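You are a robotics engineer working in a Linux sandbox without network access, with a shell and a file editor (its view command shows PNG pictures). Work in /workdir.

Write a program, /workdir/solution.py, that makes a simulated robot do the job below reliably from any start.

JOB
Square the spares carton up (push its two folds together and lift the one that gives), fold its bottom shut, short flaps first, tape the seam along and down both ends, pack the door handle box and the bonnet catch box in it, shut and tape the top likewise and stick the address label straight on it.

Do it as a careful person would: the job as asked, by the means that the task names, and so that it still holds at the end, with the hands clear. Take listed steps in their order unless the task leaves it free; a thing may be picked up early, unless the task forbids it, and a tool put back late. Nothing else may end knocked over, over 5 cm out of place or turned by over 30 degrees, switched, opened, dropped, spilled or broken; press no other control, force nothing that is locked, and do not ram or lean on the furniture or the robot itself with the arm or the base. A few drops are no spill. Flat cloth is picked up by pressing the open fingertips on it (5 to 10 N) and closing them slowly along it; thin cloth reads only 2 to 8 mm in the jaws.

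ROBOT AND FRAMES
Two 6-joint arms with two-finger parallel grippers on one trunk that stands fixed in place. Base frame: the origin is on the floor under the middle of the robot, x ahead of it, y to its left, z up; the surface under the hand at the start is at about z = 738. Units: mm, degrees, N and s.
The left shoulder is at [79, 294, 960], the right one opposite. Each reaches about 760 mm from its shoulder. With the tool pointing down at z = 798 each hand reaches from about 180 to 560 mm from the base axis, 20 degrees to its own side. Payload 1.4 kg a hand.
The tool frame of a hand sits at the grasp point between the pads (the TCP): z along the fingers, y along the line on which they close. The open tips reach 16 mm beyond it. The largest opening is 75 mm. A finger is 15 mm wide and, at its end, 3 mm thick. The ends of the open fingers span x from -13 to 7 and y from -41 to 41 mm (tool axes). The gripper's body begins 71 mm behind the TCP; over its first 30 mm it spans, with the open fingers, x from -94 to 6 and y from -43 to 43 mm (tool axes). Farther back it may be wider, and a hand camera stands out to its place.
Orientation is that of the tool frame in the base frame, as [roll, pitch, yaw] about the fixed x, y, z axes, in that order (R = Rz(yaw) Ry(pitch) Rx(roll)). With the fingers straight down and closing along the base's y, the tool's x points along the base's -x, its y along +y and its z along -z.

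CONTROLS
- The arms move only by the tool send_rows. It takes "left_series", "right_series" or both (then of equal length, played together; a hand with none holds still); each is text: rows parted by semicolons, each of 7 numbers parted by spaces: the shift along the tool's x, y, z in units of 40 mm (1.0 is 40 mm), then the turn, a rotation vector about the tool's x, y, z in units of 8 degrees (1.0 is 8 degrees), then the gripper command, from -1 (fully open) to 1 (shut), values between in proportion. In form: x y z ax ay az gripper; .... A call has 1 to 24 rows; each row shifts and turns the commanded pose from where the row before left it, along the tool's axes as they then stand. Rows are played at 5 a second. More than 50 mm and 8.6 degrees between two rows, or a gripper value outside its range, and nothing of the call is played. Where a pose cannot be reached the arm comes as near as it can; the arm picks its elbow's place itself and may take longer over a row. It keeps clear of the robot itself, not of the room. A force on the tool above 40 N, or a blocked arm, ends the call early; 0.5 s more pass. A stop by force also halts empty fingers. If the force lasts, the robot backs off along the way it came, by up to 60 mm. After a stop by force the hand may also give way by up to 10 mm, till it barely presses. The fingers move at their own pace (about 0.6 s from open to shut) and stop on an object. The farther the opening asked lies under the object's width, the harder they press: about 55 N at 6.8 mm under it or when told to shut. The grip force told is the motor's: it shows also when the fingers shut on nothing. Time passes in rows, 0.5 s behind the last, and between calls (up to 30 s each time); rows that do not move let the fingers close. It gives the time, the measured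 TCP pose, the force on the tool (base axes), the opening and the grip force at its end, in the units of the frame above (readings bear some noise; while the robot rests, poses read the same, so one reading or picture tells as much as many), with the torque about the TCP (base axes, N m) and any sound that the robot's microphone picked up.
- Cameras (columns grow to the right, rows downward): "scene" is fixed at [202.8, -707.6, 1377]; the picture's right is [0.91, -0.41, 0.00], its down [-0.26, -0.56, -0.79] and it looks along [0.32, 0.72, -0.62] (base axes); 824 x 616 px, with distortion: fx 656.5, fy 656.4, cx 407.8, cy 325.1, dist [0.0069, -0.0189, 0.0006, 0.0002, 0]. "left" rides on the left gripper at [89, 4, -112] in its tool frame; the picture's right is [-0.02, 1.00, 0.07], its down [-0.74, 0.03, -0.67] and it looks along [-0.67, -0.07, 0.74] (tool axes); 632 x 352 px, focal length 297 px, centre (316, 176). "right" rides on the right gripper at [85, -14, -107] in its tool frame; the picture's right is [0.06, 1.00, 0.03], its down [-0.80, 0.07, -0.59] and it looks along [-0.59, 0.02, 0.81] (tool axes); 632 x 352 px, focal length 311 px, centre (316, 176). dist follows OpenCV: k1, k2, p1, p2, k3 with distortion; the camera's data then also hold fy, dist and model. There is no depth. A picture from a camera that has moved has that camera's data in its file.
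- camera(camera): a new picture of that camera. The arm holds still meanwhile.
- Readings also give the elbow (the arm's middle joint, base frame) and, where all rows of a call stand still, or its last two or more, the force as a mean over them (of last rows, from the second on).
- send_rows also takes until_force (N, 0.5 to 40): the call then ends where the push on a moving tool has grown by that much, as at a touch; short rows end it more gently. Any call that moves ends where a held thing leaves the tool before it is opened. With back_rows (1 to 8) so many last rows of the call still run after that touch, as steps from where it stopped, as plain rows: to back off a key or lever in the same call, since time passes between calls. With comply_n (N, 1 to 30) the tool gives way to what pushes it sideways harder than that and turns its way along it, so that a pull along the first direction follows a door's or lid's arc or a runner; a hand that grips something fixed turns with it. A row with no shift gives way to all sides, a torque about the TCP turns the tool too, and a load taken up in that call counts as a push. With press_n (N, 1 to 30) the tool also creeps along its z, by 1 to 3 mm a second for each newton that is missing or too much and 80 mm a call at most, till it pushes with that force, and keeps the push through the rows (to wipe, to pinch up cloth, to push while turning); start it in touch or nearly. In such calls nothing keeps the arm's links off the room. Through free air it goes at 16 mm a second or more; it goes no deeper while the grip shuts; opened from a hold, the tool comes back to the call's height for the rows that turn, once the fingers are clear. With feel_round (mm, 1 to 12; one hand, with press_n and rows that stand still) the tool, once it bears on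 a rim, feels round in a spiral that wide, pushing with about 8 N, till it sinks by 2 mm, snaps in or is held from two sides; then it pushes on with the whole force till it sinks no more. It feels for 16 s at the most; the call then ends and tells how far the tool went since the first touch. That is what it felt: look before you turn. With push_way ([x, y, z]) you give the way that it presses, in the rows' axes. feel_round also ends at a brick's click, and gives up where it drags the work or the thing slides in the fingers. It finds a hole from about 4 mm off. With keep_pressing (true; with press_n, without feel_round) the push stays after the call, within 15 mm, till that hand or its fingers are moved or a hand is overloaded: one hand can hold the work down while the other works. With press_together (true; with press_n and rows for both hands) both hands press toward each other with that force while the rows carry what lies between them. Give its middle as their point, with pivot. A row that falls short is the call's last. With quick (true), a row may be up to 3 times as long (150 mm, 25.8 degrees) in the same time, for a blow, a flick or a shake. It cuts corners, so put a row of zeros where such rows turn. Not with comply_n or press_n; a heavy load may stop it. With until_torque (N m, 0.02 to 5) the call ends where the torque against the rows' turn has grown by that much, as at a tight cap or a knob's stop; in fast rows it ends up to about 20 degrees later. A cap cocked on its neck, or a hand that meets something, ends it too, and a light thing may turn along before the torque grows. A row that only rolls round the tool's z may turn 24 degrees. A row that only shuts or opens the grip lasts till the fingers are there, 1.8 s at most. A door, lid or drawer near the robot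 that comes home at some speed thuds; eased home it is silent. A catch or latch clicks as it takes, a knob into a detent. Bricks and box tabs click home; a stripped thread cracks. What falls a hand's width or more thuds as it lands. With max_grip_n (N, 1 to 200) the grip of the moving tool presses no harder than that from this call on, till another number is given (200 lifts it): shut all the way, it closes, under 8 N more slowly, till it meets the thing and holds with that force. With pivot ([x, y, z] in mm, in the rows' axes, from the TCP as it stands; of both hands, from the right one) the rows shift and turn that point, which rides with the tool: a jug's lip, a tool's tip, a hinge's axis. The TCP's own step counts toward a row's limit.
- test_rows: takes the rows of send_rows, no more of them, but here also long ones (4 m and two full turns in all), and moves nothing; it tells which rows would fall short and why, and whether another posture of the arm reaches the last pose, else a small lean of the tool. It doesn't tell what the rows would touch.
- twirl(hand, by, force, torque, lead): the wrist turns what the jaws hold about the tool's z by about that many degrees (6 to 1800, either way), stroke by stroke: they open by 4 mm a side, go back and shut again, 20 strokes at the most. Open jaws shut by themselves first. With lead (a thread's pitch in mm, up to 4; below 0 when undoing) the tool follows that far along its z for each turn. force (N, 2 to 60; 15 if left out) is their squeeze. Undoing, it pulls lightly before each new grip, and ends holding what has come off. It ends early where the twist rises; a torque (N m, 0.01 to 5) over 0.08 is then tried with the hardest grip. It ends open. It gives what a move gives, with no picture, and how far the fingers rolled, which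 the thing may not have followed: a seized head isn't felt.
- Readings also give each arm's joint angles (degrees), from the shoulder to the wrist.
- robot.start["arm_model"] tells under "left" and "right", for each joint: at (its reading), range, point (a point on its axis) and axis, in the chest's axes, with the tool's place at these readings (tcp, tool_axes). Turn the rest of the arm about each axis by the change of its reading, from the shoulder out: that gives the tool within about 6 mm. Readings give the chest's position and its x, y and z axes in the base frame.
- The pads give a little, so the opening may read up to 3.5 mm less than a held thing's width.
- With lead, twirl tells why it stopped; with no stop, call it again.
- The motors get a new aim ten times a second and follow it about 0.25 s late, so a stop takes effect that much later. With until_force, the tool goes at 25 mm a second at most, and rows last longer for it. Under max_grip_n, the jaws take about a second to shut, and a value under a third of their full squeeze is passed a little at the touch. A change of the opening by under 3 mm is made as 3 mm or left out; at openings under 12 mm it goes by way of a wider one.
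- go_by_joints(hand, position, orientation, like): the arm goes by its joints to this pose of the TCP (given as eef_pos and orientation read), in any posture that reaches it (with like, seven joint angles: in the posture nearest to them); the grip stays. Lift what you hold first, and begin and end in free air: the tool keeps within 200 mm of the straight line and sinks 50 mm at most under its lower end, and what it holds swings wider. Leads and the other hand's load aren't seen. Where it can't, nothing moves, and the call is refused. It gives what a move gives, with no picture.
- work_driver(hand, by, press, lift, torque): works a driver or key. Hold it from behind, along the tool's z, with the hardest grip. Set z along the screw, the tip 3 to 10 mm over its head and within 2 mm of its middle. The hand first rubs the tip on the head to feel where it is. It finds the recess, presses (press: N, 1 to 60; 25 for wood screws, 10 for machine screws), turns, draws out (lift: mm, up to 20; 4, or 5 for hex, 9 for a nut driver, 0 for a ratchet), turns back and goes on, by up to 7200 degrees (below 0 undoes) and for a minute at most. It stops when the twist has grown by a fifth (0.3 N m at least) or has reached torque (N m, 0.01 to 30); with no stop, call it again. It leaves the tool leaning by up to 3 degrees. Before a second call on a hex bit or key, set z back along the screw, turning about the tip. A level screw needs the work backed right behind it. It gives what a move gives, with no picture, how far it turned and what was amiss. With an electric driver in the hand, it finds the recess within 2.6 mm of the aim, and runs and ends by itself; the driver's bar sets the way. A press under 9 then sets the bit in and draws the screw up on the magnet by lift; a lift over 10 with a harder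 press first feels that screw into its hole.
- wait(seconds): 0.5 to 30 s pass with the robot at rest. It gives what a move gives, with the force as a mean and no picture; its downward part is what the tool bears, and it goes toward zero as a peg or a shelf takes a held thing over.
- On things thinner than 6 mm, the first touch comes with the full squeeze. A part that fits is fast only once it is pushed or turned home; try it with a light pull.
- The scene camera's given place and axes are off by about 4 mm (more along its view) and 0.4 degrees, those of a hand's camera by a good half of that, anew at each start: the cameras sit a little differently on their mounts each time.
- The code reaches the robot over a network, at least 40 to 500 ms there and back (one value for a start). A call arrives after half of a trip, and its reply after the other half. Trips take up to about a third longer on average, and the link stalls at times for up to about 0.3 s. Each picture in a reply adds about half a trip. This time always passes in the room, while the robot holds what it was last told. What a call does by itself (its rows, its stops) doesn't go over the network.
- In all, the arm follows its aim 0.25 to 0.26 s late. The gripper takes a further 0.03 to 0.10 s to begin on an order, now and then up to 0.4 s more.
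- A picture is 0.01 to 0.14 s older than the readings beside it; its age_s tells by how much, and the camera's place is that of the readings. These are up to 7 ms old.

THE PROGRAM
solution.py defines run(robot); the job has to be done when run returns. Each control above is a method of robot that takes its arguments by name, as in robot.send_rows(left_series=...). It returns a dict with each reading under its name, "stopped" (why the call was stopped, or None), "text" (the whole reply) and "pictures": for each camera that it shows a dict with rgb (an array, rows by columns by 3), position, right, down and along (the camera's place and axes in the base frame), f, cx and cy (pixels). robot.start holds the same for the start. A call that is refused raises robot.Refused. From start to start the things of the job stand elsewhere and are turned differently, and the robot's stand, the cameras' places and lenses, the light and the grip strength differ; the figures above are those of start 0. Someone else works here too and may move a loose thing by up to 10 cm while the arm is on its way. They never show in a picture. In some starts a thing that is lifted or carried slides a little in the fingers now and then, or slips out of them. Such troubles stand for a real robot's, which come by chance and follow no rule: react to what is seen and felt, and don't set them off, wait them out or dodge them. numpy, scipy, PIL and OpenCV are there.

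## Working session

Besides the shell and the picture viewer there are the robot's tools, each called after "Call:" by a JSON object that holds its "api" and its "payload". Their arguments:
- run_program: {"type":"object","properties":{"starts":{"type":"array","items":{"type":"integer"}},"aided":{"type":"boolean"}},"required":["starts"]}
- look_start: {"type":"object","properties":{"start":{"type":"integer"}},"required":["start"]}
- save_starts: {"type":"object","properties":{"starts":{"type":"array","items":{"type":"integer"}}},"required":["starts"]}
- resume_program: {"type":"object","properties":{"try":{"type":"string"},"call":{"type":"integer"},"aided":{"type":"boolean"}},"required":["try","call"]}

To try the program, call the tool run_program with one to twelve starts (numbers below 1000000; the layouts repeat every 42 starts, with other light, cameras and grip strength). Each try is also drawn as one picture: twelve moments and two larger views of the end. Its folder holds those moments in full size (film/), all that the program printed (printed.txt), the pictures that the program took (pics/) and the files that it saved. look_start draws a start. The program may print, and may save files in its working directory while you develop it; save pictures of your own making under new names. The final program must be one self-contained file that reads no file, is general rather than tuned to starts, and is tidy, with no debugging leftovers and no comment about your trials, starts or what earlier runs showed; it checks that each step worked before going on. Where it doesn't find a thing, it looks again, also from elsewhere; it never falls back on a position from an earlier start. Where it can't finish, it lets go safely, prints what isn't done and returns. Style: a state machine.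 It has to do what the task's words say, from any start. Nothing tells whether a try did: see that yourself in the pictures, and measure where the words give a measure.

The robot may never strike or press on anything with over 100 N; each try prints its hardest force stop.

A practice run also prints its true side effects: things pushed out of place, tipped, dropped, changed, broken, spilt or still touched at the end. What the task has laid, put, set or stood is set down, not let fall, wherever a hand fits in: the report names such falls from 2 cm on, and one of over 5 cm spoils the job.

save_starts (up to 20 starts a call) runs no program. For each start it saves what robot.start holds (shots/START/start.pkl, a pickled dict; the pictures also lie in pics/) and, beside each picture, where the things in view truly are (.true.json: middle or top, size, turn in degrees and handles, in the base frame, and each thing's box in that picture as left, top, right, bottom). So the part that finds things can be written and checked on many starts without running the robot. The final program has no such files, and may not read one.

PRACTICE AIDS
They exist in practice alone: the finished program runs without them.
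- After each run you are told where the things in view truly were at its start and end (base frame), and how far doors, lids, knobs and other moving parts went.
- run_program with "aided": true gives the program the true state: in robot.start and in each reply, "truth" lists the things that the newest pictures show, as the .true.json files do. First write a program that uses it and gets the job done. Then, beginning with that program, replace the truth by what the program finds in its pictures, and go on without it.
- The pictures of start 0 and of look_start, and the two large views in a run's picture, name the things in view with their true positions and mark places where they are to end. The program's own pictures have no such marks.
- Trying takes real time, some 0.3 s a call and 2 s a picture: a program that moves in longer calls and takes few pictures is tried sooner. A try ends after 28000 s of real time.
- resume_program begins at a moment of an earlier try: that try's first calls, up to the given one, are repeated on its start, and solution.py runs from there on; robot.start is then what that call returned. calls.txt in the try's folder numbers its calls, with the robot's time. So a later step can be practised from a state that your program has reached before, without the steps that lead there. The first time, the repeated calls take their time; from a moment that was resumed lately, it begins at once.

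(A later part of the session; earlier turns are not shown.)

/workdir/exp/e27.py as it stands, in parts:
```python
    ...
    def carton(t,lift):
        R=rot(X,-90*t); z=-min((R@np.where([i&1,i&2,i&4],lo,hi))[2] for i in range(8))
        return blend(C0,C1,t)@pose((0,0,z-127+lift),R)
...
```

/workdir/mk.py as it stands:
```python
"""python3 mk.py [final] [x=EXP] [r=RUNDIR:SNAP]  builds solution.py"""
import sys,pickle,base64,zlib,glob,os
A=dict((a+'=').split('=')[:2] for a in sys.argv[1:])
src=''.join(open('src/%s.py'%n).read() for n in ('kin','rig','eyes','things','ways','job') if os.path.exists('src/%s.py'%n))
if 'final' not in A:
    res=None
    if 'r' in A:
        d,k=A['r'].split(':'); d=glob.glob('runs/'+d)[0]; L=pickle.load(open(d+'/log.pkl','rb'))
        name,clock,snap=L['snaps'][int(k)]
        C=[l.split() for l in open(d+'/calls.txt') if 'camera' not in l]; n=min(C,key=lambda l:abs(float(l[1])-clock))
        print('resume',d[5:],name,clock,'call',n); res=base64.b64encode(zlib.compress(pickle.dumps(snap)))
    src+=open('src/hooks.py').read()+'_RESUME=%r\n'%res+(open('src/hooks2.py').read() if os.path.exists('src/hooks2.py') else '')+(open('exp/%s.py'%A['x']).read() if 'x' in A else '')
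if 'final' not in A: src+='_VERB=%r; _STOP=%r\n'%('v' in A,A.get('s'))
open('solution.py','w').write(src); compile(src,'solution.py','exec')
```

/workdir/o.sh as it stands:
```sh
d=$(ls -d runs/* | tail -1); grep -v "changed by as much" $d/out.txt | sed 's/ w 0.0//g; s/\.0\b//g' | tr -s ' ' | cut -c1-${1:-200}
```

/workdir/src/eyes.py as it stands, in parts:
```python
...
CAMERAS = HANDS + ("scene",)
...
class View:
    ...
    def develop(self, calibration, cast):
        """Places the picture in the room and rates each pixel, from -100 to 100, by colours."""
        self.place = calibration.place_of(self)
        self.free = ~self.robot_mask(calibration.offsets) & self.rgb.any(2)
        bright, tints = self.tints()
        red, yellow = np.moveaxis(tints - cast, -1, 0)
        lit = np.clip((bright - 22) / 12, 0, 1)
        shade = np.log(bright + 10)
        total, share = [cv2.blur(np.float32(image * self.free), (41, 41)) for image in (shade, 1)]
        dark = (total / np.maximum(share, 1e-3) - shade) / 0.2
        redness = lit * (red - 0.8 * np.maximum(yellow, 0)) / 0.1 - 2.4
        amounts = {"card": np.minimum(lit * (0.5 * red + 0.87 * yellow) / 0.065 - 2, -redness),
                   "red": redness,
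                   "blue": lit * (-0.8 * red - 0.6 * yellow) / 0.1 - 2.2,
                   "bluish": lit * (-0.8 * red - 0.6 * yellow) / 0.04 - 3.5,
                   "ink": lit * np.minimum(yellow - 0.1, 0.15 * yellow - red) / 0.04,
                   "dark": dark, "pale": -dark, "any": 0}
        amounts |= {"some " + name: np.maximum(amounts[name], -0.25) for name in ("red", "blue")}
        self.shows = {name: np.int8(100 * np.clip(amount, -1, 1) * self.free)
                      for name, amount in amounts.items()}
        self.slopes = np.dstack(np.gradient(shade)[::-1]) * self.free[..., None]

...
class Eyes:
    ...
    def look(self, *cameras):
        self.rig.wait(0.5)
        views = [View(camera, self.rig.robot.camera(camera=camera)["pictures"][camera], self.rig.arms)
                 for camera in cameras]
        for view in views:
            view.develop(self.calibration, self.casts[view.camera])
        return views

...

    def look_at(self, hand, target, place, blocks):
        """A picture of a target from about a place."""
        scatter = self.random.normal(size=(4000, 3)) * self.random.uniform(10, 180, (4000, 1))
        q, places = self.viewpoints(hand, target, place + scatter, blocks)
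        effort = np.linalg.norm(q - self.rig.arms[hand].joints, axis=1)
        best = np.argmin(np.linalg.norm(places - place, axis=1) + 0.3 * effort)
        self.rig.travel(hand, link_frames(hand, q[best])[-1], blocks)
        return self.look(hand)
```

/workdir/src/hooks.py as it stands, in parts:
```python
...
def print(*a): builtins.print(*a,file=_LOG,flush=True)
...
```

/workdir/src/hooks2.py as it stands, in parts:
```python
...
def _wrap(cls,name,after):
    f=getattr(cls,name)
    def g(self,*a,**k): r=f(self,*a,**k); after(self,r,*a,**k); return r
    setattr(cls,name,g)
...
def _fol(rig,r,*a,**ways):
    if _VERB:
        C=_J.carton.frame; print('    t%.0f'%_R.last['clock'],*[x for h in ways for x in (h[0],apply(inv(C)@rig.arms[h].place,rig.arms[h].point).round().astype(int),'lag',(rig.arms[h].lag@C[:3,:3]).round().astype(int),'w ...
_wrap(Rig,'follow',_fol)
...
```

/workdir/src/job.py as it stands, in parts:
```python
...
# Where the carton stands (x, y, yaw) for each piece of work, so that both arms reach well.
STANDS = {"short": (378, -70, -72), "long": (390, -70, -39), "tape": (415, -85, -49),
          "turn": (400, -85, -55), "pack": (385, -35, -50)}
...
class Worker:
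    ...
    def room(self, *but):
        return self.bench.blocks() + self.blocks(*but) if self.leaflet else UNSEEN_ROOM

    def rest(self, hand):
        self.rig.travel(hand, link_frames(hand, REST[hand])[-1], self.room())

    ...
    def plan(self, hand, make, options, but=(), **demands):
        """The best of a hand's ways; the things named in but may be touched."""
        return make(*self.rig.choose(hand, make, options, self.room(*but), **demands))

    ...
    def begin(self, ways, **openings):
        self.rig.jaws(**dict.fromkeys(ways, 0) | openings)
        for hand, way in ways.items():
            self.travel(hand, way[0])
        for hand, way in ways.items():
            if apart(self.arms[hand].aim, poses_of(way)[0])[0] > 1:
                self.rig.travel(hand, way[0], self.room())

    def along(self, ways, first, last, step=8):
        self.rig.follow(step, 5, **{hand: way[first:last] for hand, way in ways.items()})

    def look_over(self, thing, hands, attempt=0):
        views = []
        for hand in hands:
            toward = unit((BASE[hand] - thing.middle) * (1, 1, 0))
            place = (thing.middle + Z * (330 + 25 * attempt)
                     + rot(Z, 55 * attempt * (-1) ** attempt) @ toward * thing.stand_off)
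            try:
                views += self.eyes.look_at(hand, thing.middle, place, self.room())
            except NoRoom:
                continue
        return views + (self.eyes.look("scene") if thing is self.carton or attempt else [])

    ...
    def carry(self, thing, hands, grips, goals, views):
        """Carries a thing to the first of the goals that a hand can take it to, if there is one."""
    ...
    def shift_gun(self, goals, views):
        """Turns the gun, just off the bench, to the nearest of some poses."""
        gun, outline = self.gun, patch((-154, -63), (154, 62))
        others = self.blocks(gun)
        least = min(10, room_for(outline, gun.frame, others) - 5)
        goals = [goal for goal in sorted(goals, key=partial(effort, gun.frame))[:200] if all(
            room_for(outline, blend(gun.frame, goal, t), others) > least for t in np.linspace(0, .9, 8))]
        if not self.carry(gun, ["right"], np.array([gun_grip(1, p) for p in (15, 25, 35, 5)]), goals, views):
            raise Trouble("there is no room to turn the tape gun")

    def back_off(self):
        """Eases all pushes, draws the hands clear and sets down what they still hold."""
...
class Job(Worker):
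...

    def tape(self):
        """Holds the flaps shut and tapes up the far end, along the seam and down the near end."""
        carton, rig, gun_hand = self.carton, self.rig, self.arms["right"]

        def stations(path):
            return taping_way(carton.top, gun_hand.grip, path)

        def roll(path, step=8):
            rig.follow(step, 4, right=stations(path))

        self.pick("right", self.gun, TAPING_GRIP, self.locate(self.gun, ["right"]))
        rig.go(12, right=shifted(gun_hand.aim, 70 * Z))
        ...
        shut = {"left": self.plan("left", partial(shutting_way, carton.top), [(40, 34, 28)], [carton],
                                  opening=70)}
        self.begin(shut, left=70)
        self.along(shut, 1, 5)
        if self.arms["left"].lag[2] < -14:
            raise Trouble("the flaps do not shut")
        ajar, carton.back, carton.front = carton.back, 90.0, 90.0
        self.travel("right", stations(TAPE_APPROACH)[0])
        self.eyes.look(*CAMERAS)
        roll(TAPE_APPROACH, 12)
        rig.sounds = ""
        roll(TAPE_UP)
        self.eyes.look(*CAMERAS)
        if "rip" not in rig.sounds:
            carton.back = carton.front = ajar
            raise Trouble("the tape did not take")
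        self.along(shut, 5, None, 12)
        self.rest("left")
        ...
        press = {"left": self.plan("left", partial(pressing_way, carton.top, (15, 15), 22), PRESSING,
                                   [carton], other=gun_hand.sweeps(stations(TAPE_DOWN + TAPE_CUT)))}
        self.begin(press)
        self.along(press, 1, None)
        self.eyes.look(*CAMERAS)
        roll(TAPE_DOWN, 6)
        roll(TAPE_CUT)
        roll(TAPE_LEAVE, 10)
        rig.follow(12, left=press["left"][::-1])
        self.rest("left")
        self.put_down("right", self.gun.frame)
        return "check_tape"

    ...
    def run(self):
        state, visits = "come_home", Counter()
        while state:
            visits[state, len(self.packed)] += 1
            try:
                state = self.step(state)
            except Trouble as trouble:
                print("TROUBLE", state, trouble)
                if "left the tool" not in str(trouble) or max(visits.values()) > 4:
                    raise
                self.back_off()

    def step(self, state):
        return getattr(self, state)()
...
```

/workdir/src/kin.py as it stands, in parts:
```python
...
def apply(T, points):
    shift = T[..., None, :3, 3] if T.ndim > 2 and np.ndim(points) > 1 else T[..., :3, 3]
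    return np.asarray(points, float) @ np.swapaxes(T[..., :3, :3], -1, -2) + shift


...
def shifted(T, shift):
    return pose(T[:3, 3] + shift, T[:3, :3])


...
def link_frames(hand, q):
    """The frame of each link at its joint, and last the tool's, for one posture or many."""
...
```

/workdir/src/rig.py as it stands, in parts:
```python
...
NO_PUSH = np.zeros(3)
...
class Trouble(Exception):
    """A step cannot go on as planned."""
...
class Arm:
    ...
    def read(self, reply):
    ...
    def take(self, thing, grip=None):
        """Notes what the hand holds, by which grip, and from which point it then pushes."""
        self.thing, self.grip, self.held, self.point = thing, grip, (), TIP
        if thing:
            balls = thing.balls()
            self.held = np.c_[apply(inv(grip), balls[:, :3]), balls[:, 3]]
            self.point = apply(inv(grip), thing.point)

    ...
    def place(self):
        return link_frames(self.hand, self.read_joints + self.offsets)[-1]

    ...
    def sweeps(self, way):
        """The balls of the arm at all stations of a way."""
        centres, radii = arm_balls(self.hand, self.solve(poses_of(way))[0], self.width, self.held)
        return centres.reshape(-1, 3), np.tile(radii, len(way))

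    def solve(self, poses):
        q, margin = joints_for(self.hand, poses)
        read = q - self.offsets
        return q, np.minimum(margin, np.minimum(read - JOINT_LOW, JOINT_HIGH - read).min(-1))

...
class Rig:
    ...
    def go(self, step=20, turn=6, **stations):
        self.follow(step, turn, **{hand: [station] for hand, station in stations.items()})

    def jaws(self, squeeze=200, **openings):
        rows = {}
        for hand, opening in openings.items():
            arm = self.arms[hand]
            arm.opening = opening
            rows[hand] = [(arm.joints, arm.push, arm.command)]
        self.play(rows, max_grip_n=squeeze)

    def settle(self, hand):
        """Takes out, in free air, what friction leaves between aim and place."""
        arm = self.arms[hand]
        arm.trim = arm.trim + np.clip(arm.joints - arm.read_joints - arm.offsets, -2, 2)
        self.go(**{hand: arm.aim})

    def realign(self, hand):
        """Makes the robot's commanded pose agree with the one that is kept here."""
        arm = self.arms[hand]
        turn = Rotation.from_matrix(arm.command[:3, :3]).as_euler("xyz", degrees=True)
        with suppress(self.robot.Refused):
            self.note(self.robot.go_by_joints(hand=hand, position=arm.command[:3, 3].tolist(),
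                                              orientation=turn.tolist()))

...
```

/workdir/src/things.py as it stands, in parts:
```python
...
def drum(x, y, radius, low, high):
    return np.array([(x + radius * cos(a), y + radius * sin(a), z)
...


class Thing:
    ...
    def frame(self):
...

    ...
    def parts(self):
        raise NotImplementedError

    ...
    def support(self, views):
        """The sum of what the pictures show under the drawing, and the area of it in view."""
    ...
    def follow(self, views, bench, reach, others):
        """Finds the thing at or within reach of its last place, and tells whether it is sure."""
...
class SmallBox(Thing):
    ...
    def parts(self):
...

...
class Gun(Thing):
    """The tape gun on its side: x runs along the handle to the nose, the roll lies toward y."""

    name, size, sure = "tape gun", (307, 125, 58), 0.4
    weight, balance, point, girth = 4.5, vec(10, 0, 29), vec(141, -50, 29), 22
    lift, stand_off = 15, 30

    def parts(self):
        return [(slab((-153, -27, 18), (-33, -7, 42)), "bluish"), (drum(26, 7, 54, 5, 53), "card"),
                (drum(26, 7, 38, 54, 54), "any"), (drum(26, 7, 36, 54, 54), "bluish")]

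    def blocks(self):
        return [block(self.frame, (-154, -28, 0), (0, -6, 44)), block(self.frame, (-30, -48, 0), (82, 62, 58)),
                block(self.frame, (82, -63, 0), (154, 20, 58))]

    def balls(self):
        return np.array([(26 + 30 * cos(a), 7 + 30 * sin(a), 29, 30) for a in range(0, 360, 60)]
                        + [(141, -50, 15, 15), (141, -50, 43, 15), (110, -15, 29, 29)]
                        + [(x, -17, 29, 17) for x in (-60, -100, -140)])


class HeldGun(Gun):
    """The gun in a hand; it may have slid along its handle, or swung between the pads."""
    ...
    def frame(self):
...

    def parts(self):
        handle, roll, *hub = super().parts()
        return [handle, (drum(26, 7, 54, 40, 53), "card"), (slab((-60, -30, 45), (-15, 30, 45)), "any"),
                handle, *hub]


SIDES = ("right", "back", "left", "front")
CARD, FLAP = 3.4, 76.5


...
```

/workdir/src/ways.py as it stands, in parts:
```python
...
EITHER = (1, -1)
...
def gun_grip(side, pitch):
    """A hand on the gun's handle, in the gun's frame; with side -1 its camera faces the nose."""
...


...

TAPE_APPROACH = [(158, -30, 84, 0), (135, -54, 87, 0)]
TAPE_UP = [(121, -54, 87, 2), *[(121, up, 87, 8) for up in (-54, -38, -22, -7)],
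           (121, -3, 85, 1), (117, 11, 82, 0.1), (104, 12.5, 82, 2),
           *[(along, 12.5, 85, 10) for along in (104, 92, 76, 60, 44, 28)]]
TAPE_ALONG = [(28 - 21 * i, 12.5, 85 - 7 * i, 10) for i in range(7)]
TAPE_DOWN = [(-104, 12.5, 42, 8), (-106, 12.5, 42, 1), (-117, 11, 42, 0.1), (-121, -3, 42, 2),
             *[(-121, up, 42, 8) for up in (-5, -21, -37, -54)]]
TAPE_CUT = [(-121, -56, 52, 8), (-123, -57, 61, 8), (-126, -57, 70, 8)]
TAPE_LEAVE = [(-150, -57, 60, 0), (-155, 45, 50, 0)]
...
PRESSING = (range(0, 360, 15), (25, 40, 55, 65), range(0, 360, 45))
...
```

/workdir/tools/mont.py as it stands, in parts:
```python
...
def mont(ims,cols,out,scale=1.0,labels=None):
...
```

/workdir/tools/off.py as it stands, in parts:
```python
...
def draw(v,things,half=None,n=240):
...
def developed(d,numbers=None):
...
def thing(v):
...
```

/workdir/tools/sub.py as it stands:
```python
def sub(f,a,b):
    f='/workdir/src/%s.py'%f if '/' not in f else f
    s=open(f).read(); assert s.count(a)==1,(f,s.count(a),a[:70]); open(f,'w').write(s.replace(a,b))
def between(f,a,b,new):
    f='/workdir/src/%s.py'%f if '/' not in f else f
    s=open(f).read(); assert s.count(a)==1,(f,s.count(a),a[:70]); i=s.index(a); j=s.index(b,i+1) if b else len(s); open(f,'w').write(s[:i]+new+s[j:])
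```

View /workdir/v/a.png

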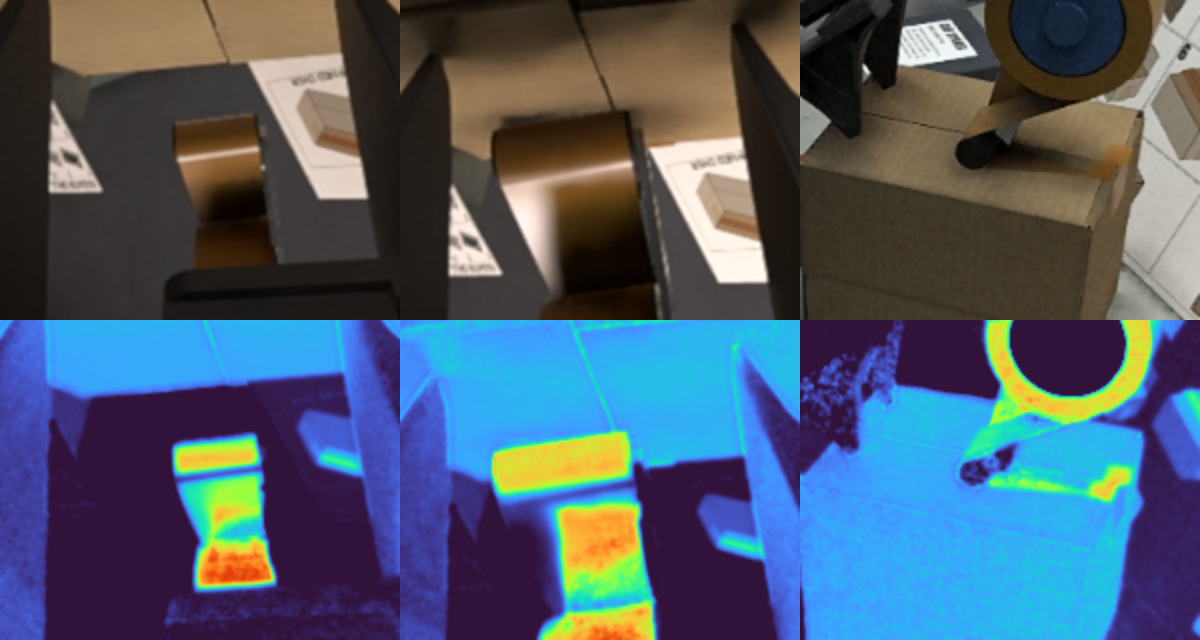

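```bash
cd /workdir && python3 - <<'E'
exec(open('/workdir/tools/sub.py').read())
sub('eyes','''        amounts = {"card": np.minimum(lit * (0.5 * red + 0.87 * yellow) / 0.065 - 2, -redness),
                   "red": redness,
                   "blue": lit * (-0.8 * red - 0.6 * yellow) / 0.1 - 2.2,
                   "bluish": lit * (-0.8 * red - 0.6 * yellow) / 0.04 - 3.5,
''','''        brown, blue = lit * (0.5 * red + 0.87 * yellow), lit * (-0.8 * red - 0.6 * yellow)
        amounts = {"card": np.minimum(brown / 0.065 - 2, -redness),
                   "tape": np.minimum(brown / 0.08 - 6.5, -redness),
                   "red": redness, "blue": blue / 0.1 - 2.2, "bluish": blue / 0.04 - 3.5,
''')
sub('eyes','''for name in ("red", "blue")}''','''
                    for name in ("red", "blue", "tape")}''')
sub('eyes','-0.25) \n','-0.25)\n')
between('things','''        handle, roll, *hub = super().parts()''','''

SIDES = (''','''        handle, (roll, _), *hub = super().parts()
        return [(roll, "some tape"), (drum(141, -50, 12, 5, 53), "some tape"), handle, *hub]

    def sight(self, own_view, view_along_seam):
        """Fits both values; tells whether the roller was seen."""
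        def merit(name, view, value):
            setattr(self, name, value)
            return self.support([view])[0]

        self.slid = max(np.arange(-40, 40.0), key=partial(merit, "slid", own_view))
        self.swung = max(np.arange(-20, 20, 0.3), key=partial(merit, "swung", view_along_seam))
        return self.support([view_along_seam])[0] > 60
''')
sub('things','lift, stand_off = 15, 30','lift, stand_off = 25, 30')
sub('rig','''    def realign(self''','''    def track(self, hand, way):
        """Rolls along a surface, and takes out at each station how far the hand has strayed."""
        arm = self.arms[hand]
        for T, push in way:
            self.go(8, 4, **{hand: (T, push)})
            normal = push / max(np.linalg.norm(push), 0.5)
            strayed = (arm.solve(shifted(T, -normal * (arm.lag @ normal)))[0]
                       - arm.read_joints - arm.offsets)
            arm.trim = arm.trim + 0.7 * np.clip(strayed, -2.5, 2.5)

    def realign(self''')
sub('eyes','''    def look_at(self, hand, target, place, blocks):
        """A picture of a target from about a place."""''','''    def look_at(self, hand, target, place, blocks, across=NO_PUSH):
        """A picture of a target from about a place, if it can be with a direction across it."""''')
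sub('eyes','''        best = np.argmin(np.linalg.norm(places - place, axis=1) + 0.3 * effort)
''','''        aligned = np.abs(link_frames(hand, q)[-1][:, :3, 1] @ across)
        best = np.argmin(np.linalg.norm(places - place, axis=1) + 0.3 * effort - 120 * aligned)
''')
sub('job','''thing.middle, place, self.room())''','''thing.middle, place, self.room(),
                                           thing.frame[:3, 0] * (thing is self.gun))''')
sub('job','''        def roll(path, step=8):
            rig.follow(step, 4, right=stations(path))

''','')
between('job','''        self.eyes.look(*CAMERAS)
        roll(TAPE_APPROACH, 12)''','''        rig.follow(12, left=press''','''        rig.settle("right")
        self.sight_roller()
        rig.track("right", stations(TAPE_APPROACH[1:]))
        rig.sounds = ""
        rig.track("right", stations(TAPE_UP))
        self.eyes.look("left", "scene")
        if "rip" not in rig.sounds:
            carton.back = carton.front = ajar
            raise Trouble("the tape did not take")
        self.along(shut, 5, None, 12)
        self.rest("left")
        rig.track("right", stations(TAPE_ALONG))
        press = {"left": self.plan("left", partial(pressing_way, carton.top, (15, 15), 20), PRESSING,
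                                   [carton], cost=lambda bearing, tilt, roll: tilt / 3,
                                   other=gun_hand.sweeps(stations(TAPE_DOWN[::4] + TAPE_CUT)))}
        self.begin(press)
        self.along(press, 1, None)
        self.eyes.look("left", "scene")
        rig.track("right", stations(TAPE_DOWN + TAPE_CUT))
        rig.follow(10, 4, right=stations(TAPE_LEAVE))
''')
sub('job','''    def tape(self):''','''    def sight_roller(self):
        """Looks how the gun now sits in the jaws."""
        arm = self.arms["right"]
        held, arm.held = HeldGun(arm.place, arm.grip), ()
        seen = held.sight(*self.eyes.look("right", "left"))
        arm.take(self.gun, held.grip if seen else arm.grip)
        if not seen or abs(held.slid) > 25 or abs(held.swung) > 9:
            raise Trouble("the tape gun has shifted in the jaws")

    def tape(self):''')
sub('ways','TAPE_APPROACH = [(158, -30, 84, 0), (135, -54, 87, 0)]','TAPE_APPROACH = [(140, 35, 75, 0), (150, -20, 84, 0), (135, -54, 87, 0)]')
s=open('src/hooks2.py').read()
s+='''_wrap(HeldGun,'sight',lambda h,r,a,b:print('  sight #%d slid %.0f swung %.1f support %.0f'%(_R.pics,h.slid,h.swung,h.support([b])[0])))
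'''
s=s.replace("C=_J.carton.frame; print","C=_J.carton.top if _J.at_state in('tape','label') else _J.carton.frame; print").replace("if abs(t.get('now',0))>2 and","if abs(t.get('now',0))>2 and abs(t['now']-90)>3.5 and")
open('src/hooks2.py','w').write(s)
E
python3 tools/mock.py 13 v | grep -A2 "^tape\|13"; python3 mk.py v r='051*':8
```

```text
   choose left (1, 35, -25) [13.]
   choose right (1, 35, 35) [24.9]
   choose left (-60,) [34.4]
--
tape 389
   choose left (40,) [51.5]
13 FAIL tape 9 AttributeError("'str' object has no attribute 'pixels'") tape:566 sight_roller:542 sight:265 merit:263
resume 051_start13 tape 650.9 call ['373', '650.9', 's', 'wait']
```

```bash
cd /workdir && echo "HeldGun.sight=lambda *a:True" > tools/mock2.py && sed -i 's/"tape": (415, -85, -49)/"tape": (412, -100, -41)/' src/job.py && python3 tools/mock.py 13 v | grep -A2 "^tape\|^13"; python3 mk.py v r='051*':7 s=turn
```

```text
tape 389
   choose left (40,) [50.3]
   choose left (15, 55, 90) [11.4]
--
tape 939
   choose left (40,) [53.8]
   choose left (30, 25, 135) [10.7]
--
13 ok None t1181 calls 576 pics 114 cpu 35 lay_outs 2
resume 051_start13 ready_gun 649.8 call ['372', '649.8', 's', 'wait']
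```

Call:
{"api": "resume_program", "payload": {"try": "051_start13", "call": 372, "aided": true}}

```text
start 13: the program ran to its end; ended at 743 s after 54 calls; force stops 0; side effects: none; picture: runs/052_start13/film.png
truly, at the start (base frame, mm): spares carton middle [394.0, -155.0, 740.0], turned -100.0 degrees; door handle box middle [347.0, 103.0, 755.0], turned -130.0 degrees; spares carton inside top [350.0, -148.0, 817.0], turned -100.0 degrees; bonnet catch box middle [358.0, 258.0, 756.0], turned 29.0 degrees; address label middle [545.0, 205.0, 814.0], turned -101.0 degrees; spares carton left bottom flap middle [316.0, -111.0, 747.0], turned to 0.0 degrees (shut 90.0, open 0.0); spares carton front bottom flap middle [307.0, -140.0, 740.0], turned to 0.0 degrees (shut 90.0, open 0.0); label feeder middle [571.0, 199.0, 776.0], turned -101.0 degrees; spares carton left wall middle [399.0, -126.0, 747.0], turned to 2.0 degrees (shut 90.0, open 0.0); spares carton back bottom flap middle [281.0, -288.0, 749.0], turned to 0.0 degrees (shut 90.0, open 0.0); spares carton right bottom flap middle [280.0, -318.0, 743.0], turned to -0.0 degrees (shut 90.0, open 0.0); spares carton back wall middle [368.0, -303.0, 749.0], turned to 178.0 degrees (shut 90.0, open 0.0); spares carton left top flap middle [483.0, -140.0, 747.0], turned to 0.0 degrees (shut 90.0, open 0.0); spares carton front top flap middle [482.0, -171.0, 740.0], turned to 0.0 degrees (shut 90.0, open 0.0); spares carton right wall middle [363.0, -333.0, 743.0], turned to 2.0 degrees (shut 90.0, open 0.0); spares carton back top flap middle [456.0, -318.0, 749.0], turned to 0.0 degrees (shut 90.0, open 0.0)
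truly, at the end (base frame, mm): spares carton middle [375.0, -170.0, 865.0], turned -42.0 degrees; door handle box middle [335.0, 118.0, 755.0], turned -142.0 degrees; spares carton inside top [426.0, -112.0, 910.0], turned -42.0 degrees; bonnet catch box middle [358.0, 258.0, 756.0], turned 29.0 degrees; address label middle [545.0, 205.0, 814.0], turned -101.0 degrees; blue tape gun middle [527.0, -533.0, 767.0], turned 57.0 degrees; spares carton right wall middle [509.0, -185.0, 865.0], turned to 87.4 degrees (shut 90.0, open 0.0); spares carton right bottom flap middle [481.0, -159.0, 911.0], turned to 91.0 degrees (shut 90.0, open 0.0); spares carton right top flap middle [508.0, -185.0, 780.0], turned to 0.0 degrees (shut 90.0, open 0.0); spares carton front bottom flap middle [395.0, -147.0, 939.0], turned to 53.2 degrees (shut 90.0, open 0.0); spares carton left wall middle [349.0, -44.0, 865.0], turned to 87.4 degrees (shut 90.0, open 0.0); spares carton front top flap middle [376.0, -169.0, 776.0], turned to 1.5 degrees (shut 90.0, open 0.0); spares carton left bottom flap middle [376.0, -70.0, 912.0], turned to 88.9 degrees (shut 90.0, open 0.0); spares carton back bottom flap middle [462.0, -82.0, 939.0], turned to 53.1 degrees (shut 90.0, open 0.0); leaflet middle [674.0, -136.0, 871.0], turned -93.0 degrees; spares carton back wall middle [482.0, -59.0, 865.0], turned to 92.6 degrees (shut 90.0, open 0.0)
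truly, parts that move: spares carton left bottom flap turns from 90 (shut) to 0 (open) degrees: 0 at the start, 0 to 148 on the way, 88.9 at the end; spares carton front bottom flap turns from 90 (shut) to 0 (open) degrees: 0 at the start, -15.1 to 90.3 on the way, 53.2 at the end; spares carton left wall turns from 90 (shut) to 0 (open) degrees: 2 at the start, 2 to 135 on the way, 87.4 at the end; spares carton back bottom flap turns from 90 (shut) to 0 (open) degrees: 0 at the start, -17.6 to 90.3 on the way, 53.1 at the end; spares carton right bottom flap turns from 90 (shut) to 0 (open) degrees: -0 at the start, -0 to 150.2 on the way, 91 at the end; spares carton back wall turns from 90 (shut) to 0 (open) degrees: 178 at the start, 45 to 178 on the way, 92.6 at the end; spares carton left top flap turns from 90 (shut) to 0 (open) degrees: 0 at the start, 0 to 0 on the way, -0 at the end; spares carton front top flap turns from 90 (shut) to 0 (open) degrees: 0 at the start, -1.4 to 6.1 on the way, 1.5 at the end
```

```bash
cd /workdir && sh o.sh
```

```text
0 ready_gun t651 cpu0
 choose left (1, 35, -25)
 choose right (1, 35, 35)
 t660 l [-102 -25 151] lag [ 0 -4 -4] w0 r [116 -2 147] lag [2 4 0] w0 bb53 fb53
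 t661 l [-100 -28 151] lag [-1 -3 -4] w0 r [118 -1 146] lag [1 4 1] w0 bb53 fb53
 t662 l [-100 -29 151] lag [-1 -3 -4] w0 r [118 0 147] lag [1 4 0] w0 bb53 fb53
 t665 l [-137 0 146] lag [1 0 1] w0 r [136 -2 147] lag [0 2 0] w0 bb53 fb53
 see carton #3 (413 -99 -41) err [-1 -2 0] -0.3 skew 88/88 rblf 90/91 51/53 90/89 54/53 0.86
1 tape t678 cpu3
 see tape g #4 (492 -542 32) err [4 7 0] 1.1 0.64
 t696 r [ 351 -336 -100] lag [0 0 1] w48 bb53 fb53
 see tape g #5 (493 -542 31) err [6 6 0] 1 0.83
 see tape g #5 (493 -542 31) err [5 6 0] 0.9 0.78
 t700 r [ 356 -337 -155] lag [-4 1 -8] w48 bb53 fb53
 t701 r [ 354 -338 -164] lag [-2 3 0] w48 bb53 fb53
 t705 r [ 439 -162 -135] lag [2 0 9] w22 bb53 fb53
 t707 r [ 441 -162 -65] lag [ 0 -1 10] w22 bb53 fb53
 see carton #7 (412 -99 -41) err [-1 -2 0] -0.3 skew 88/88 rblf 90/91 54/53 90/89 54/53 0.88
 choose left (40,)
 t720 l [-81 0 3] lag [16 0 -3] w69 
 ! 722.1 heard: thud
TROUBLE tape stopped in row 4 (right hand): the held thing left the tool; the commanded pose is now the measured one
 t725 l [-86 -2 140] lag [-24 2 -86] w70 bb53 fb53
 t729 r [ 339 -316 48] lag [ 0 -2 4] w0 bb53 fb53
2 tape t731 cpu7
 see tape g #8 (531 -515 60) err [0 9 0] 1.7 0.67
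TROUBLE tape the right hand cannot reach that pose
CRASH NoRoom('the right hand cannot reach that pose') _st:2270 step:2167 tape:2027 pick:1619 travel:1562 travel:503
```

```bash
cd /workdir && python3 - <<'E'
exec(open('/workdir/tools/sub.py').read())
sub('job','''                self.back_off()
''','''                self.back_off()
                state = {"tape": "ready_gun"}.get(state, state)
''')
sub('job','''        if not self.carry(gun, ["right"], np.array([gun_grip(1, p) for p in (15, 25, 35, 5)]), goals, views):''','''        grips = np.array([gun_grip(side, pitch) for pitch in (15, 30, 0, 42) for side in EITHER])
        if not self.carry(gun, ["right"], grips, goals, views):''')
s=open('mk.py').read()
s=s.replace("d,k=A['r'].split(':');","d,k,*st=A['r'].split(':');").replace("    C=[l.split()","    if st: snap['at_state']=st[0]\n    C=[l.split()")
open('mk.py','w').write(s)
E
python3 mk.py v r='052*':2:ready_gun s=turn
```

```text
  File "/workdir/mk.py", line 12
    print('resume',d[5:],name,clock,'call',n); res=base64.b64encode(zlib.compress(pickle.dumps(snap)))
IndentationError: unexpected indent
```

```bash
cd /workdir && sed -i 's/^    C=\[l.split/        C=[l.split/' mk.py && python3 mk.py v r='052*':2:ready_gun s=turn
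```

```text
resume 052_start13 tape 730.7 call ['420', '730.7', 's', 'wait']
```

Call:
{"api": "resume_program", "payload": {"try": "052_start13", "call": 420, "aided": true}}

```text
start 13: the program ran to its end; ended at 751 s after 11 calls; force stops 0; side effects: none; picture: runs/053_start13/film.png
truly, at the start (base frame, mm): spares carton middle [394.0, -155.0, 740.0], turned -100.0 degrees; door handle box middle [347.0, 103.0, 755.0], turned -130.0 degrees; spares carton inside top [350.0, -148.0, 817.0], turned -100.0 degrees; bonnet catch box middle [358.0, 258.0, 756.0], turned 29.0 degrees; address label middle [545.0, 205.0, 814.0], turned -101.0 degrees; spares carton left bottom flap middle [316.0, -111.0, 747.0], turned to 0.0 degrees (shut 90.0, open 0.0); spares carton front bottom flap middle [307.0, -140.0, 740.0], turned to 0.0 degrees (shut 90.0, open 0.0); label feeder middle [571.0, 199.0, 776.0], turned -101.0 degrees; spares carton left wall middle [399.0, -126.0, 747.0], turned to 2.0 degrees (shut 90.0, open 0.0); spares carton back bottom flap middle [281.0, -288.0, 749.0], turned to 0.0 degrees (shut 90.0, open 0.0); spares carton right bottom flap middle [280.0, -318.0, 743.0], turned to -0.0 degrees (shut 90.0, open 0.0); spares carton back wall middle [368.0, -303.0, 749.0], turned to 178.0 degrees (shut 90.0, open 0.0); spares carton left top flap middle [483.0, -140.0, 747.0], turned to 0.0 degrees (shut 90.0, open 0.0); spares carton front top flap middle [482.0, -171.0, 740.0], turned to 0.0 degrees (shut 90.0, open 0.0); spares carton right wall middle [363.0, -333.0, 743.0], turned to 2.0 degrees (shut 90.0, open 0.0); spares carton back top flap middle [456.0, -318.0, 749.0], turned to 0.0 degrees (shut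 90.0, open 0.0)
truly, at the end (base frame, mm): spares carton middle [345.0, -143.0, 865.0], turned -45.0 degrees; door handle box middle [335.0, 118.0, 755.0], turned -142.0 degrees; bonnet catch box middle [358.0, 258.0, 756.0], turned 29.0 degrees; address label middle [545.0, 205.0, 814.0], turned -101.0 degrees; spares carton left bottom flap middle [351.0, -44.0, 912.0], turned to 89.2 degrees (shut 90.0, open 0.0); blue tape gun middle [509.0, -533.0, 767.0], turned -59.0 degrees; spares carton left wall middle [326.0, -16.0, 865.0], turned to 87.4 degrees (shut 90.0, open 0.0); spares carton front bottom flap middle [367.0, -122.0, 938.0], turned to 53.2 degrees (shut 90.0, open 0.0); spares carton back bottom flap middle [436.0, -61.0, 939.0], turned to 53.1 degrees (shut 90.0, open 0.0); spares carton back wall middle [458.0, -39.0, 865.0], turned to 92.6 degrees (shut 90.0, open 0.0); spares carton right bottom flap middle [451.0, -138.0, 911.0], turned to 90.8 degrees (shut 90.0, open 0.0); spares carton left top flap middle [326.0, -16.0, 780.0], turned to -0.0 degrees (shut 90.0, open 0.0); spares carton front top flap middle [346.0, -143.0, 776.0], turned to 1.4 degrees (shut 90.0, open 0.0); spares carton right wall middle [477.0, -166.0, 865.0], turned to 87.4 degrees (shut 90.0, open 0.0); spares carton right top flap middle [477.0, -166.0, 780.0], turned to 0.0 degrees (shut 90.0, open 0.0); leaflet middle [674.0, -136.0, 871.0], turned -93.0 degrees
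truly, parts that move: spares carton left bottom flap turns from 90 (shut) to 0 (open) degrees: 0 at the start, 0 to 90.1 on the way, 89.2 at the end; spares carton front bottom flap turns from 90 (shut) to 0 (open) degrees: 0 at the start, 0 to 90.3 on the way, 53.2 at the end; spares carton left wall turns from 90 (shut) to 0 (open) degrees: 2 at the start, 2 to 87.7 on the way, 87.4 at the end; spares carton back bottom flap turns from 90 (shut) to 0 (open) degrees: 0 at the start, 0 to 89.9 on the way, 53.1 at the end; spares carton right bottom flap turns from 90 (shut) to 0 (open) degrees: -0 at the start, -0 to 91 on the way, 90.8 at the end; spares carton back wall turns from 90 (shut) to 0 (open) degrees: 178 at the start, 92.3 to 178 on the way, 92.6 at the end; spares carton left top flap turns from 90 (shut) to 0 (open) degrees: 0 at the start, 0 to 0 on the way, -0 at the end; spares carton front top flap turns from 90 (shut) to 0 (open) degrees: 0 at the start, 0 to 1.6 on the way, 1.4 at the end
```

```bash
cd /workdir && sh o.sh
```

```text
0 ready_gun t736 cpu0
1 tape t737 cpu0
 see tape g #1 (557 -532 -73) err [ 31 -30 -134] 6.9 tilt 10 0.50
 t750 r [ 339 -220 -100] lag [1 1 2] w48 bb53 fb53
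 see tape g #2 (517 -535 -55) err [ 4 -10 0] 2.6 0.83
TROUBLE tape the tape gun is no longer where it was
CRASH Trouble('the tape gun is no longer where it was') _st:2272 step:2169 tape:2028 pick:1623
```

```bash
cd /workdir && python3 - <<'E'
exec(open('/workdir/tools/sub.py').read())
sub('job','''if "left the tool" not in str(trouble) or''','''if not any(w in str(trouble) for w in ("left the tool", "no longer", "shifted")) or''')
E
python3 mk.py v r='051*':7 s=turn
```

```text
resume 051_start13 ready_gun 649.8 call ['372', '649.8', 's', 'wait']
```

Call:
{"api": "resume_program", "payload": {"try": "051_start13", "call": 372, "aided": true}}

```text
start 13: the program ran to its end; ended at 788 s after 93 calls; force stops 0; side effects: parcel back bottom is still touched; parcel gun is still touched; picture: runs/054_start13/film.png
truly, at the start (base frame, mm): spares carton middle [394.0, -155.0, 740.0], turned -100.0 degrees; door handle box middle [347.0, 103.0, 755.0], turned -130.0 degrees; spares carton inside top [350.0, -148.0, 817.0], turned -100.0 degrees; bonnet catch box middle [358.0, 258.0, 756.0], turned 29.0 degrees; address label middle [545.0, 205.0, 814.0], turned -101.0 degrees; spares carton left bottom flap middle [316.0, -111.0, 747.0], turned to 0.0 degrees (shut 90.0, open 0.0); spares carton front bottom flap middle [307.0, -140.0, 740.0], turned to 0.0 degrees (shut 90.0, open 0.0); label feeder middle [571.0, 199.0, 776.0], turned -101.0 degrees; spares carton left wall middle [399.0, -126.0, 747.0], turned to 2.0 degrees (shut 90.0, open 0.0); spares carton back bottom flap middle [281.0, -288.0, 749.0], turned to 0.0 degrees (shut 90.0, open 0.0); spares carton right bottom flap middle [280.0, -318.0, 743.0], turned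 to -0.0 degrees (shut 90.0, open 0.0); spares carton back wall middle [368.0, -303.0, 749.0], turned to 178.0 degrees (shut 90.0, open 0.0); spares carton left top flap middle [483.0, -140.0, 747.0], turned to 0.0 degrees (shut 90.0, open 0.0); spares carton front top flap middle [482.0, -171.0, 740.0], turned to 0.0 degrees (shut 90.0, open 0.0); spares carton right wall middle [363.0, -333.0, 743.0], turned to 2.0 degrees (shut 90.0, open 0.0); spares carton back top flap middle [456.0, -318.0, 749.0], turned to 0.0 degrees (shut 90.0, open 0.0)
truly, at the end (base frame, mm): spares carton middle [380.0, -151.0, 865.0], turned -41.0 degrees; door handle box middle [335.0, 118.0, 755.0], turned -142.0 degrees; spares carton inside top [431.0, -93.0, 909.0], turned -41.0 degrees; bonnet catch box middle [358.0, 258.0, 756.0], turned 29.0 degrees; address label middle [545.0, 205.0, 814.0], turned -101.0 degrees; spares carton back bottom flap middle [461.0, -68.0, 914.0], turned to 90.4 degrees (shut 90.0, open 0.0); spares carton front bottom flap middle [406.0, -122.0, 915.0], turned to 90.4 degrees (shut 90.0, open 0.0); spares carton right bottom flap middle [486.0, -139.0, 910.0], turned to 91.0 degrees (shut 90.0, open 0.0); blue tape gun middle [310.0, -5.0, 1003.0], turned -51.0 degrees; spares carton left bottom flap middle [381.0, -51.0, 910.0], turned to 90.6 degrees (shut 90.0, open 0.0); spares carton back wall middle [486.0, -40.0, 863.0], turned to 92.5 degrees (shut 90.0, open 0.0); spares carton right wall middle [514.0, -166.0, 864.0], turned to 87.5 degrees (shut 90.0, open 0.0); spares carton left wall middle [353.0, -25.0, 864.0], turned to 87.5 degrees (shut 90.0, open 0.0); spares carton right top flap middle [513.0, -166.0, 779.0], turned to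 1.4 degrees (shut 90.0, open 0.0); spares carton front top flap middle [377.0, -155.0, 776.0], turned to -7.2 degrees (shut 90.0, open 0.0); spares carton left top flap middle [352.0, -25.0, 779.0], turned to -1.4 degrees (shut 90.0, open 0.0)
truly, parts that move: spares carton left bottom flap turns from 90 (shut) to 0 (open) degrees: 0 at the start, 0 to 90.6 on the way, 90.6 at the end; spares carton front bottom flap turns from 90 (shut) to 0 (open) degrees: 0 at the start, 0 to 90.4 on the way, 90.4 at the end; spares carton left wall turns from 90 (shut) to 0 (open) degrees: 2 at the start, 2 to 87.6 on the way, 87.5 at the end; spares carton back bottom flap turns from 90 (shut) to 0 (open) degrees: 0 at the start, 0 to 90.4 on the way, 90.4 at the end; spares carton right bottom flap turns from 90 (shut) to 0 (open) degrees: -0 at the start, -0 to 91 on the way, 91 at the end; spares carton back wall turns from 90 (shut) to 0 (open) degrees: 178 at the start, 92.4 to 178 on the way, 92.5 at the end; spares carton left top flap turns from 90 (shut) to 0 (open) degrees: 0 at the start, -1.9 to 0 on the way, -1.4 at the end; spares carton front top flap turns from 90 (shut) to 0 (open) degrees: 0 at the start, -16.7 to 2.1 on the way, -7.2 at the end
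```

```bash
cd /workdir && sh o.sh | tail -n +10
```

```text
 see tape g #4 (492 -542 31) err [4 6 0] 1 0.68
 t696 r [ 348 -339 -98] lag [0 0 0] w48 bb53 fb53
 see tape g #5 (493 -543 31) err [5 6 0] 0.9 0.85
 see tape g #5 (493 -543 31) err [5 6 0] 0.8 0.80
 t700 r [ 354 -342 -156] lag [-5 3 -8] w48 bb53 fb53
 t700 r [ 350 -341 -165] lag [-1 3 2] w48 bb53 fb53
 t704 r [ 437 -164 -135] lag [ 4 -2 9] w22 bb53 fb53
 t705 r [ 438 -162 -67] lag [ 3 -4 11] w22 bb53 fb53
 see carton #7 (412 -100 -41) err [-1 -1 0] -0.6 skew 88/88 rblf 90/91 54/53 90/89 54/53 0.88
 choose left (40,)
 t719 l [-81 0 2] lag [16 0 -2] w69 
 t728 r [141 0 36] lag [-1 0 -1] w22 
 sight #9 slid -5 swung -5.9 support 483
 t732 r [147 0 -17] lag [ 3 0 -3] w22 
 t733 r [134 0 -55] lag [1 0 1] w22 
 ! 734.2 heard: rip
 t734 r [120 -2 -55] lag [1 2 1] w22 
 t735 r [112 -3 -56] lag [9 3 2] w22 
 ! 736.4 heard: rip
 t736 r [113 -5 -46] lag [8 5 8] w22 
 t737 r [113 -4 -24] lag [8 4 2] w22 
 ! 738.4 heard: rip
 t738 r [ -2 -12 5] lag [123 12 -12] w22 
 ! 739.8 heard: snap, rip, snap
 t740 r [92 11 5] lag [ 29 -11 -8] w22 ft2
 t741 r [108 7 23] lag [ 9 -7 -12] w22 ft2
 t742 r [96 -9 6] lag [8 9 7] w22 ft2
 ! 743.3 heard: rip
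 t743 r [ 96 -11 0] lag [ 8 11 13] w22 ft2
 t744 r [95 -7 0] lag [-3 7 13] w22 ft2
 t746 r [88 1 0] lag [-12 -1 13] w22 ft2
 ! 746.5 heard: rip
 t746 r [65 2 0] lag [-5 -2 12] w22 ft2
 ! 747.7 heard: rip
 t748 r [44 1 1] lag [ 0 -1 12] w22 ft2
 ! 748.9 heard: rip
 t749 r [28 0 1] lag [ 0 0 12] w22 ft2
 t753 l [-92 2 47] lag [ 2 -2 3] w70 
 t757 r [27 0 1] lag [ 1 0 12] w22 
 ! 757.8 heard: rip
 t758 r [-1 0 1] lag [ 8 0 12] w22 
 ! 759.1 heard: rip
 t759 r [-19 0 1] lag [ 5 0 11] w22 
 ! 760.3 heard: rip
 t760 r [-39 1 2] lag [ 4 -1 11] w22 
 ! 761.5 heard: rip
 t762 r [-61 0 2] lag [ 5 0 11] w22 
 ! 762.7 heard: rip
 t763 r [-81 3 3] lag [ 4 -3 10] w22 
 ! 763.9 heard: rip
 t764 r [-101 3 3] lag [ 3 -3 9] w22 
 choose left (45, 25, 135)
 t773 l [15 21 -5] lag [ 0 -6 8] w0 
 t775 r [-134 -4 -40] lag [30 4 52] w22 
 t776 r [-106 3 -3] lag [ 0 -3 16] w22 
 t778 r [-105 -3 8] lag [-12 3 3] w22 
 t778 r [-97 -11 7] lag [-24 11 -10] w22 
 ! 779.7 heard: snap
 t780 r [-30 -51 33] lag [-91 51 -38] w22 
 t781 r [-21 -53 16] lag [-100 53 -37] w22 
 t782 r [-15 -49 8] lag [-106 49 -45] w22 
 t783 r [-10 -41 5] lag [-111 41 -59] w22 
 t784 r [-21 -9 1] lag [-100 9 -57] w22 ft-14
 ! 785.4 heard: rip
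 t785 r [-55 33 2] lag [-68 -33 -59] w22 ft-17
 t787 r [-91 53 3] lag [-35 -53 -60] w22 ft-15
 ! 788.3 right hand out of reach, approached as far as the arm can: row 5 (row 5: the arm would meet the other arm; short by 8 mm and 1 degrees)
 ! 788.3 heard: rip, snap
TROUBLE tape a pose was out of reach
CRASH Trouble('a pose was out of reach') _st:2272 step:2169 tape:2058 g:2247 follow:412 play:365
```

```bash
cd /workdir && python3 - <<'E'
exec(open('/workdir/tools/off.py').read())
L,V=developed('054',[8,9,10,11,12,13]); C=thing(L['end']['carton']); G=L['end']['rig']['arms']['right']['grip']; ims=[]
for n in (8,9,11,12,13):
    v=V[n]; h=HeldGun(link_frames('right',v.joints['right']+L['cal'].offsets['right'])[-1],G)
    class P: middle=apply(C.top,(100 if n==9 else 0,0,0)); parts=lambda s:[]
    ims.append(draw(v,[P(),h],150,400) if n>8 else cv2.resize(draw(v,[h])[:,100:452],(400,400)))
mont(ims,5,'v/a.png',0.9)
E
```

```text
(no output)
```

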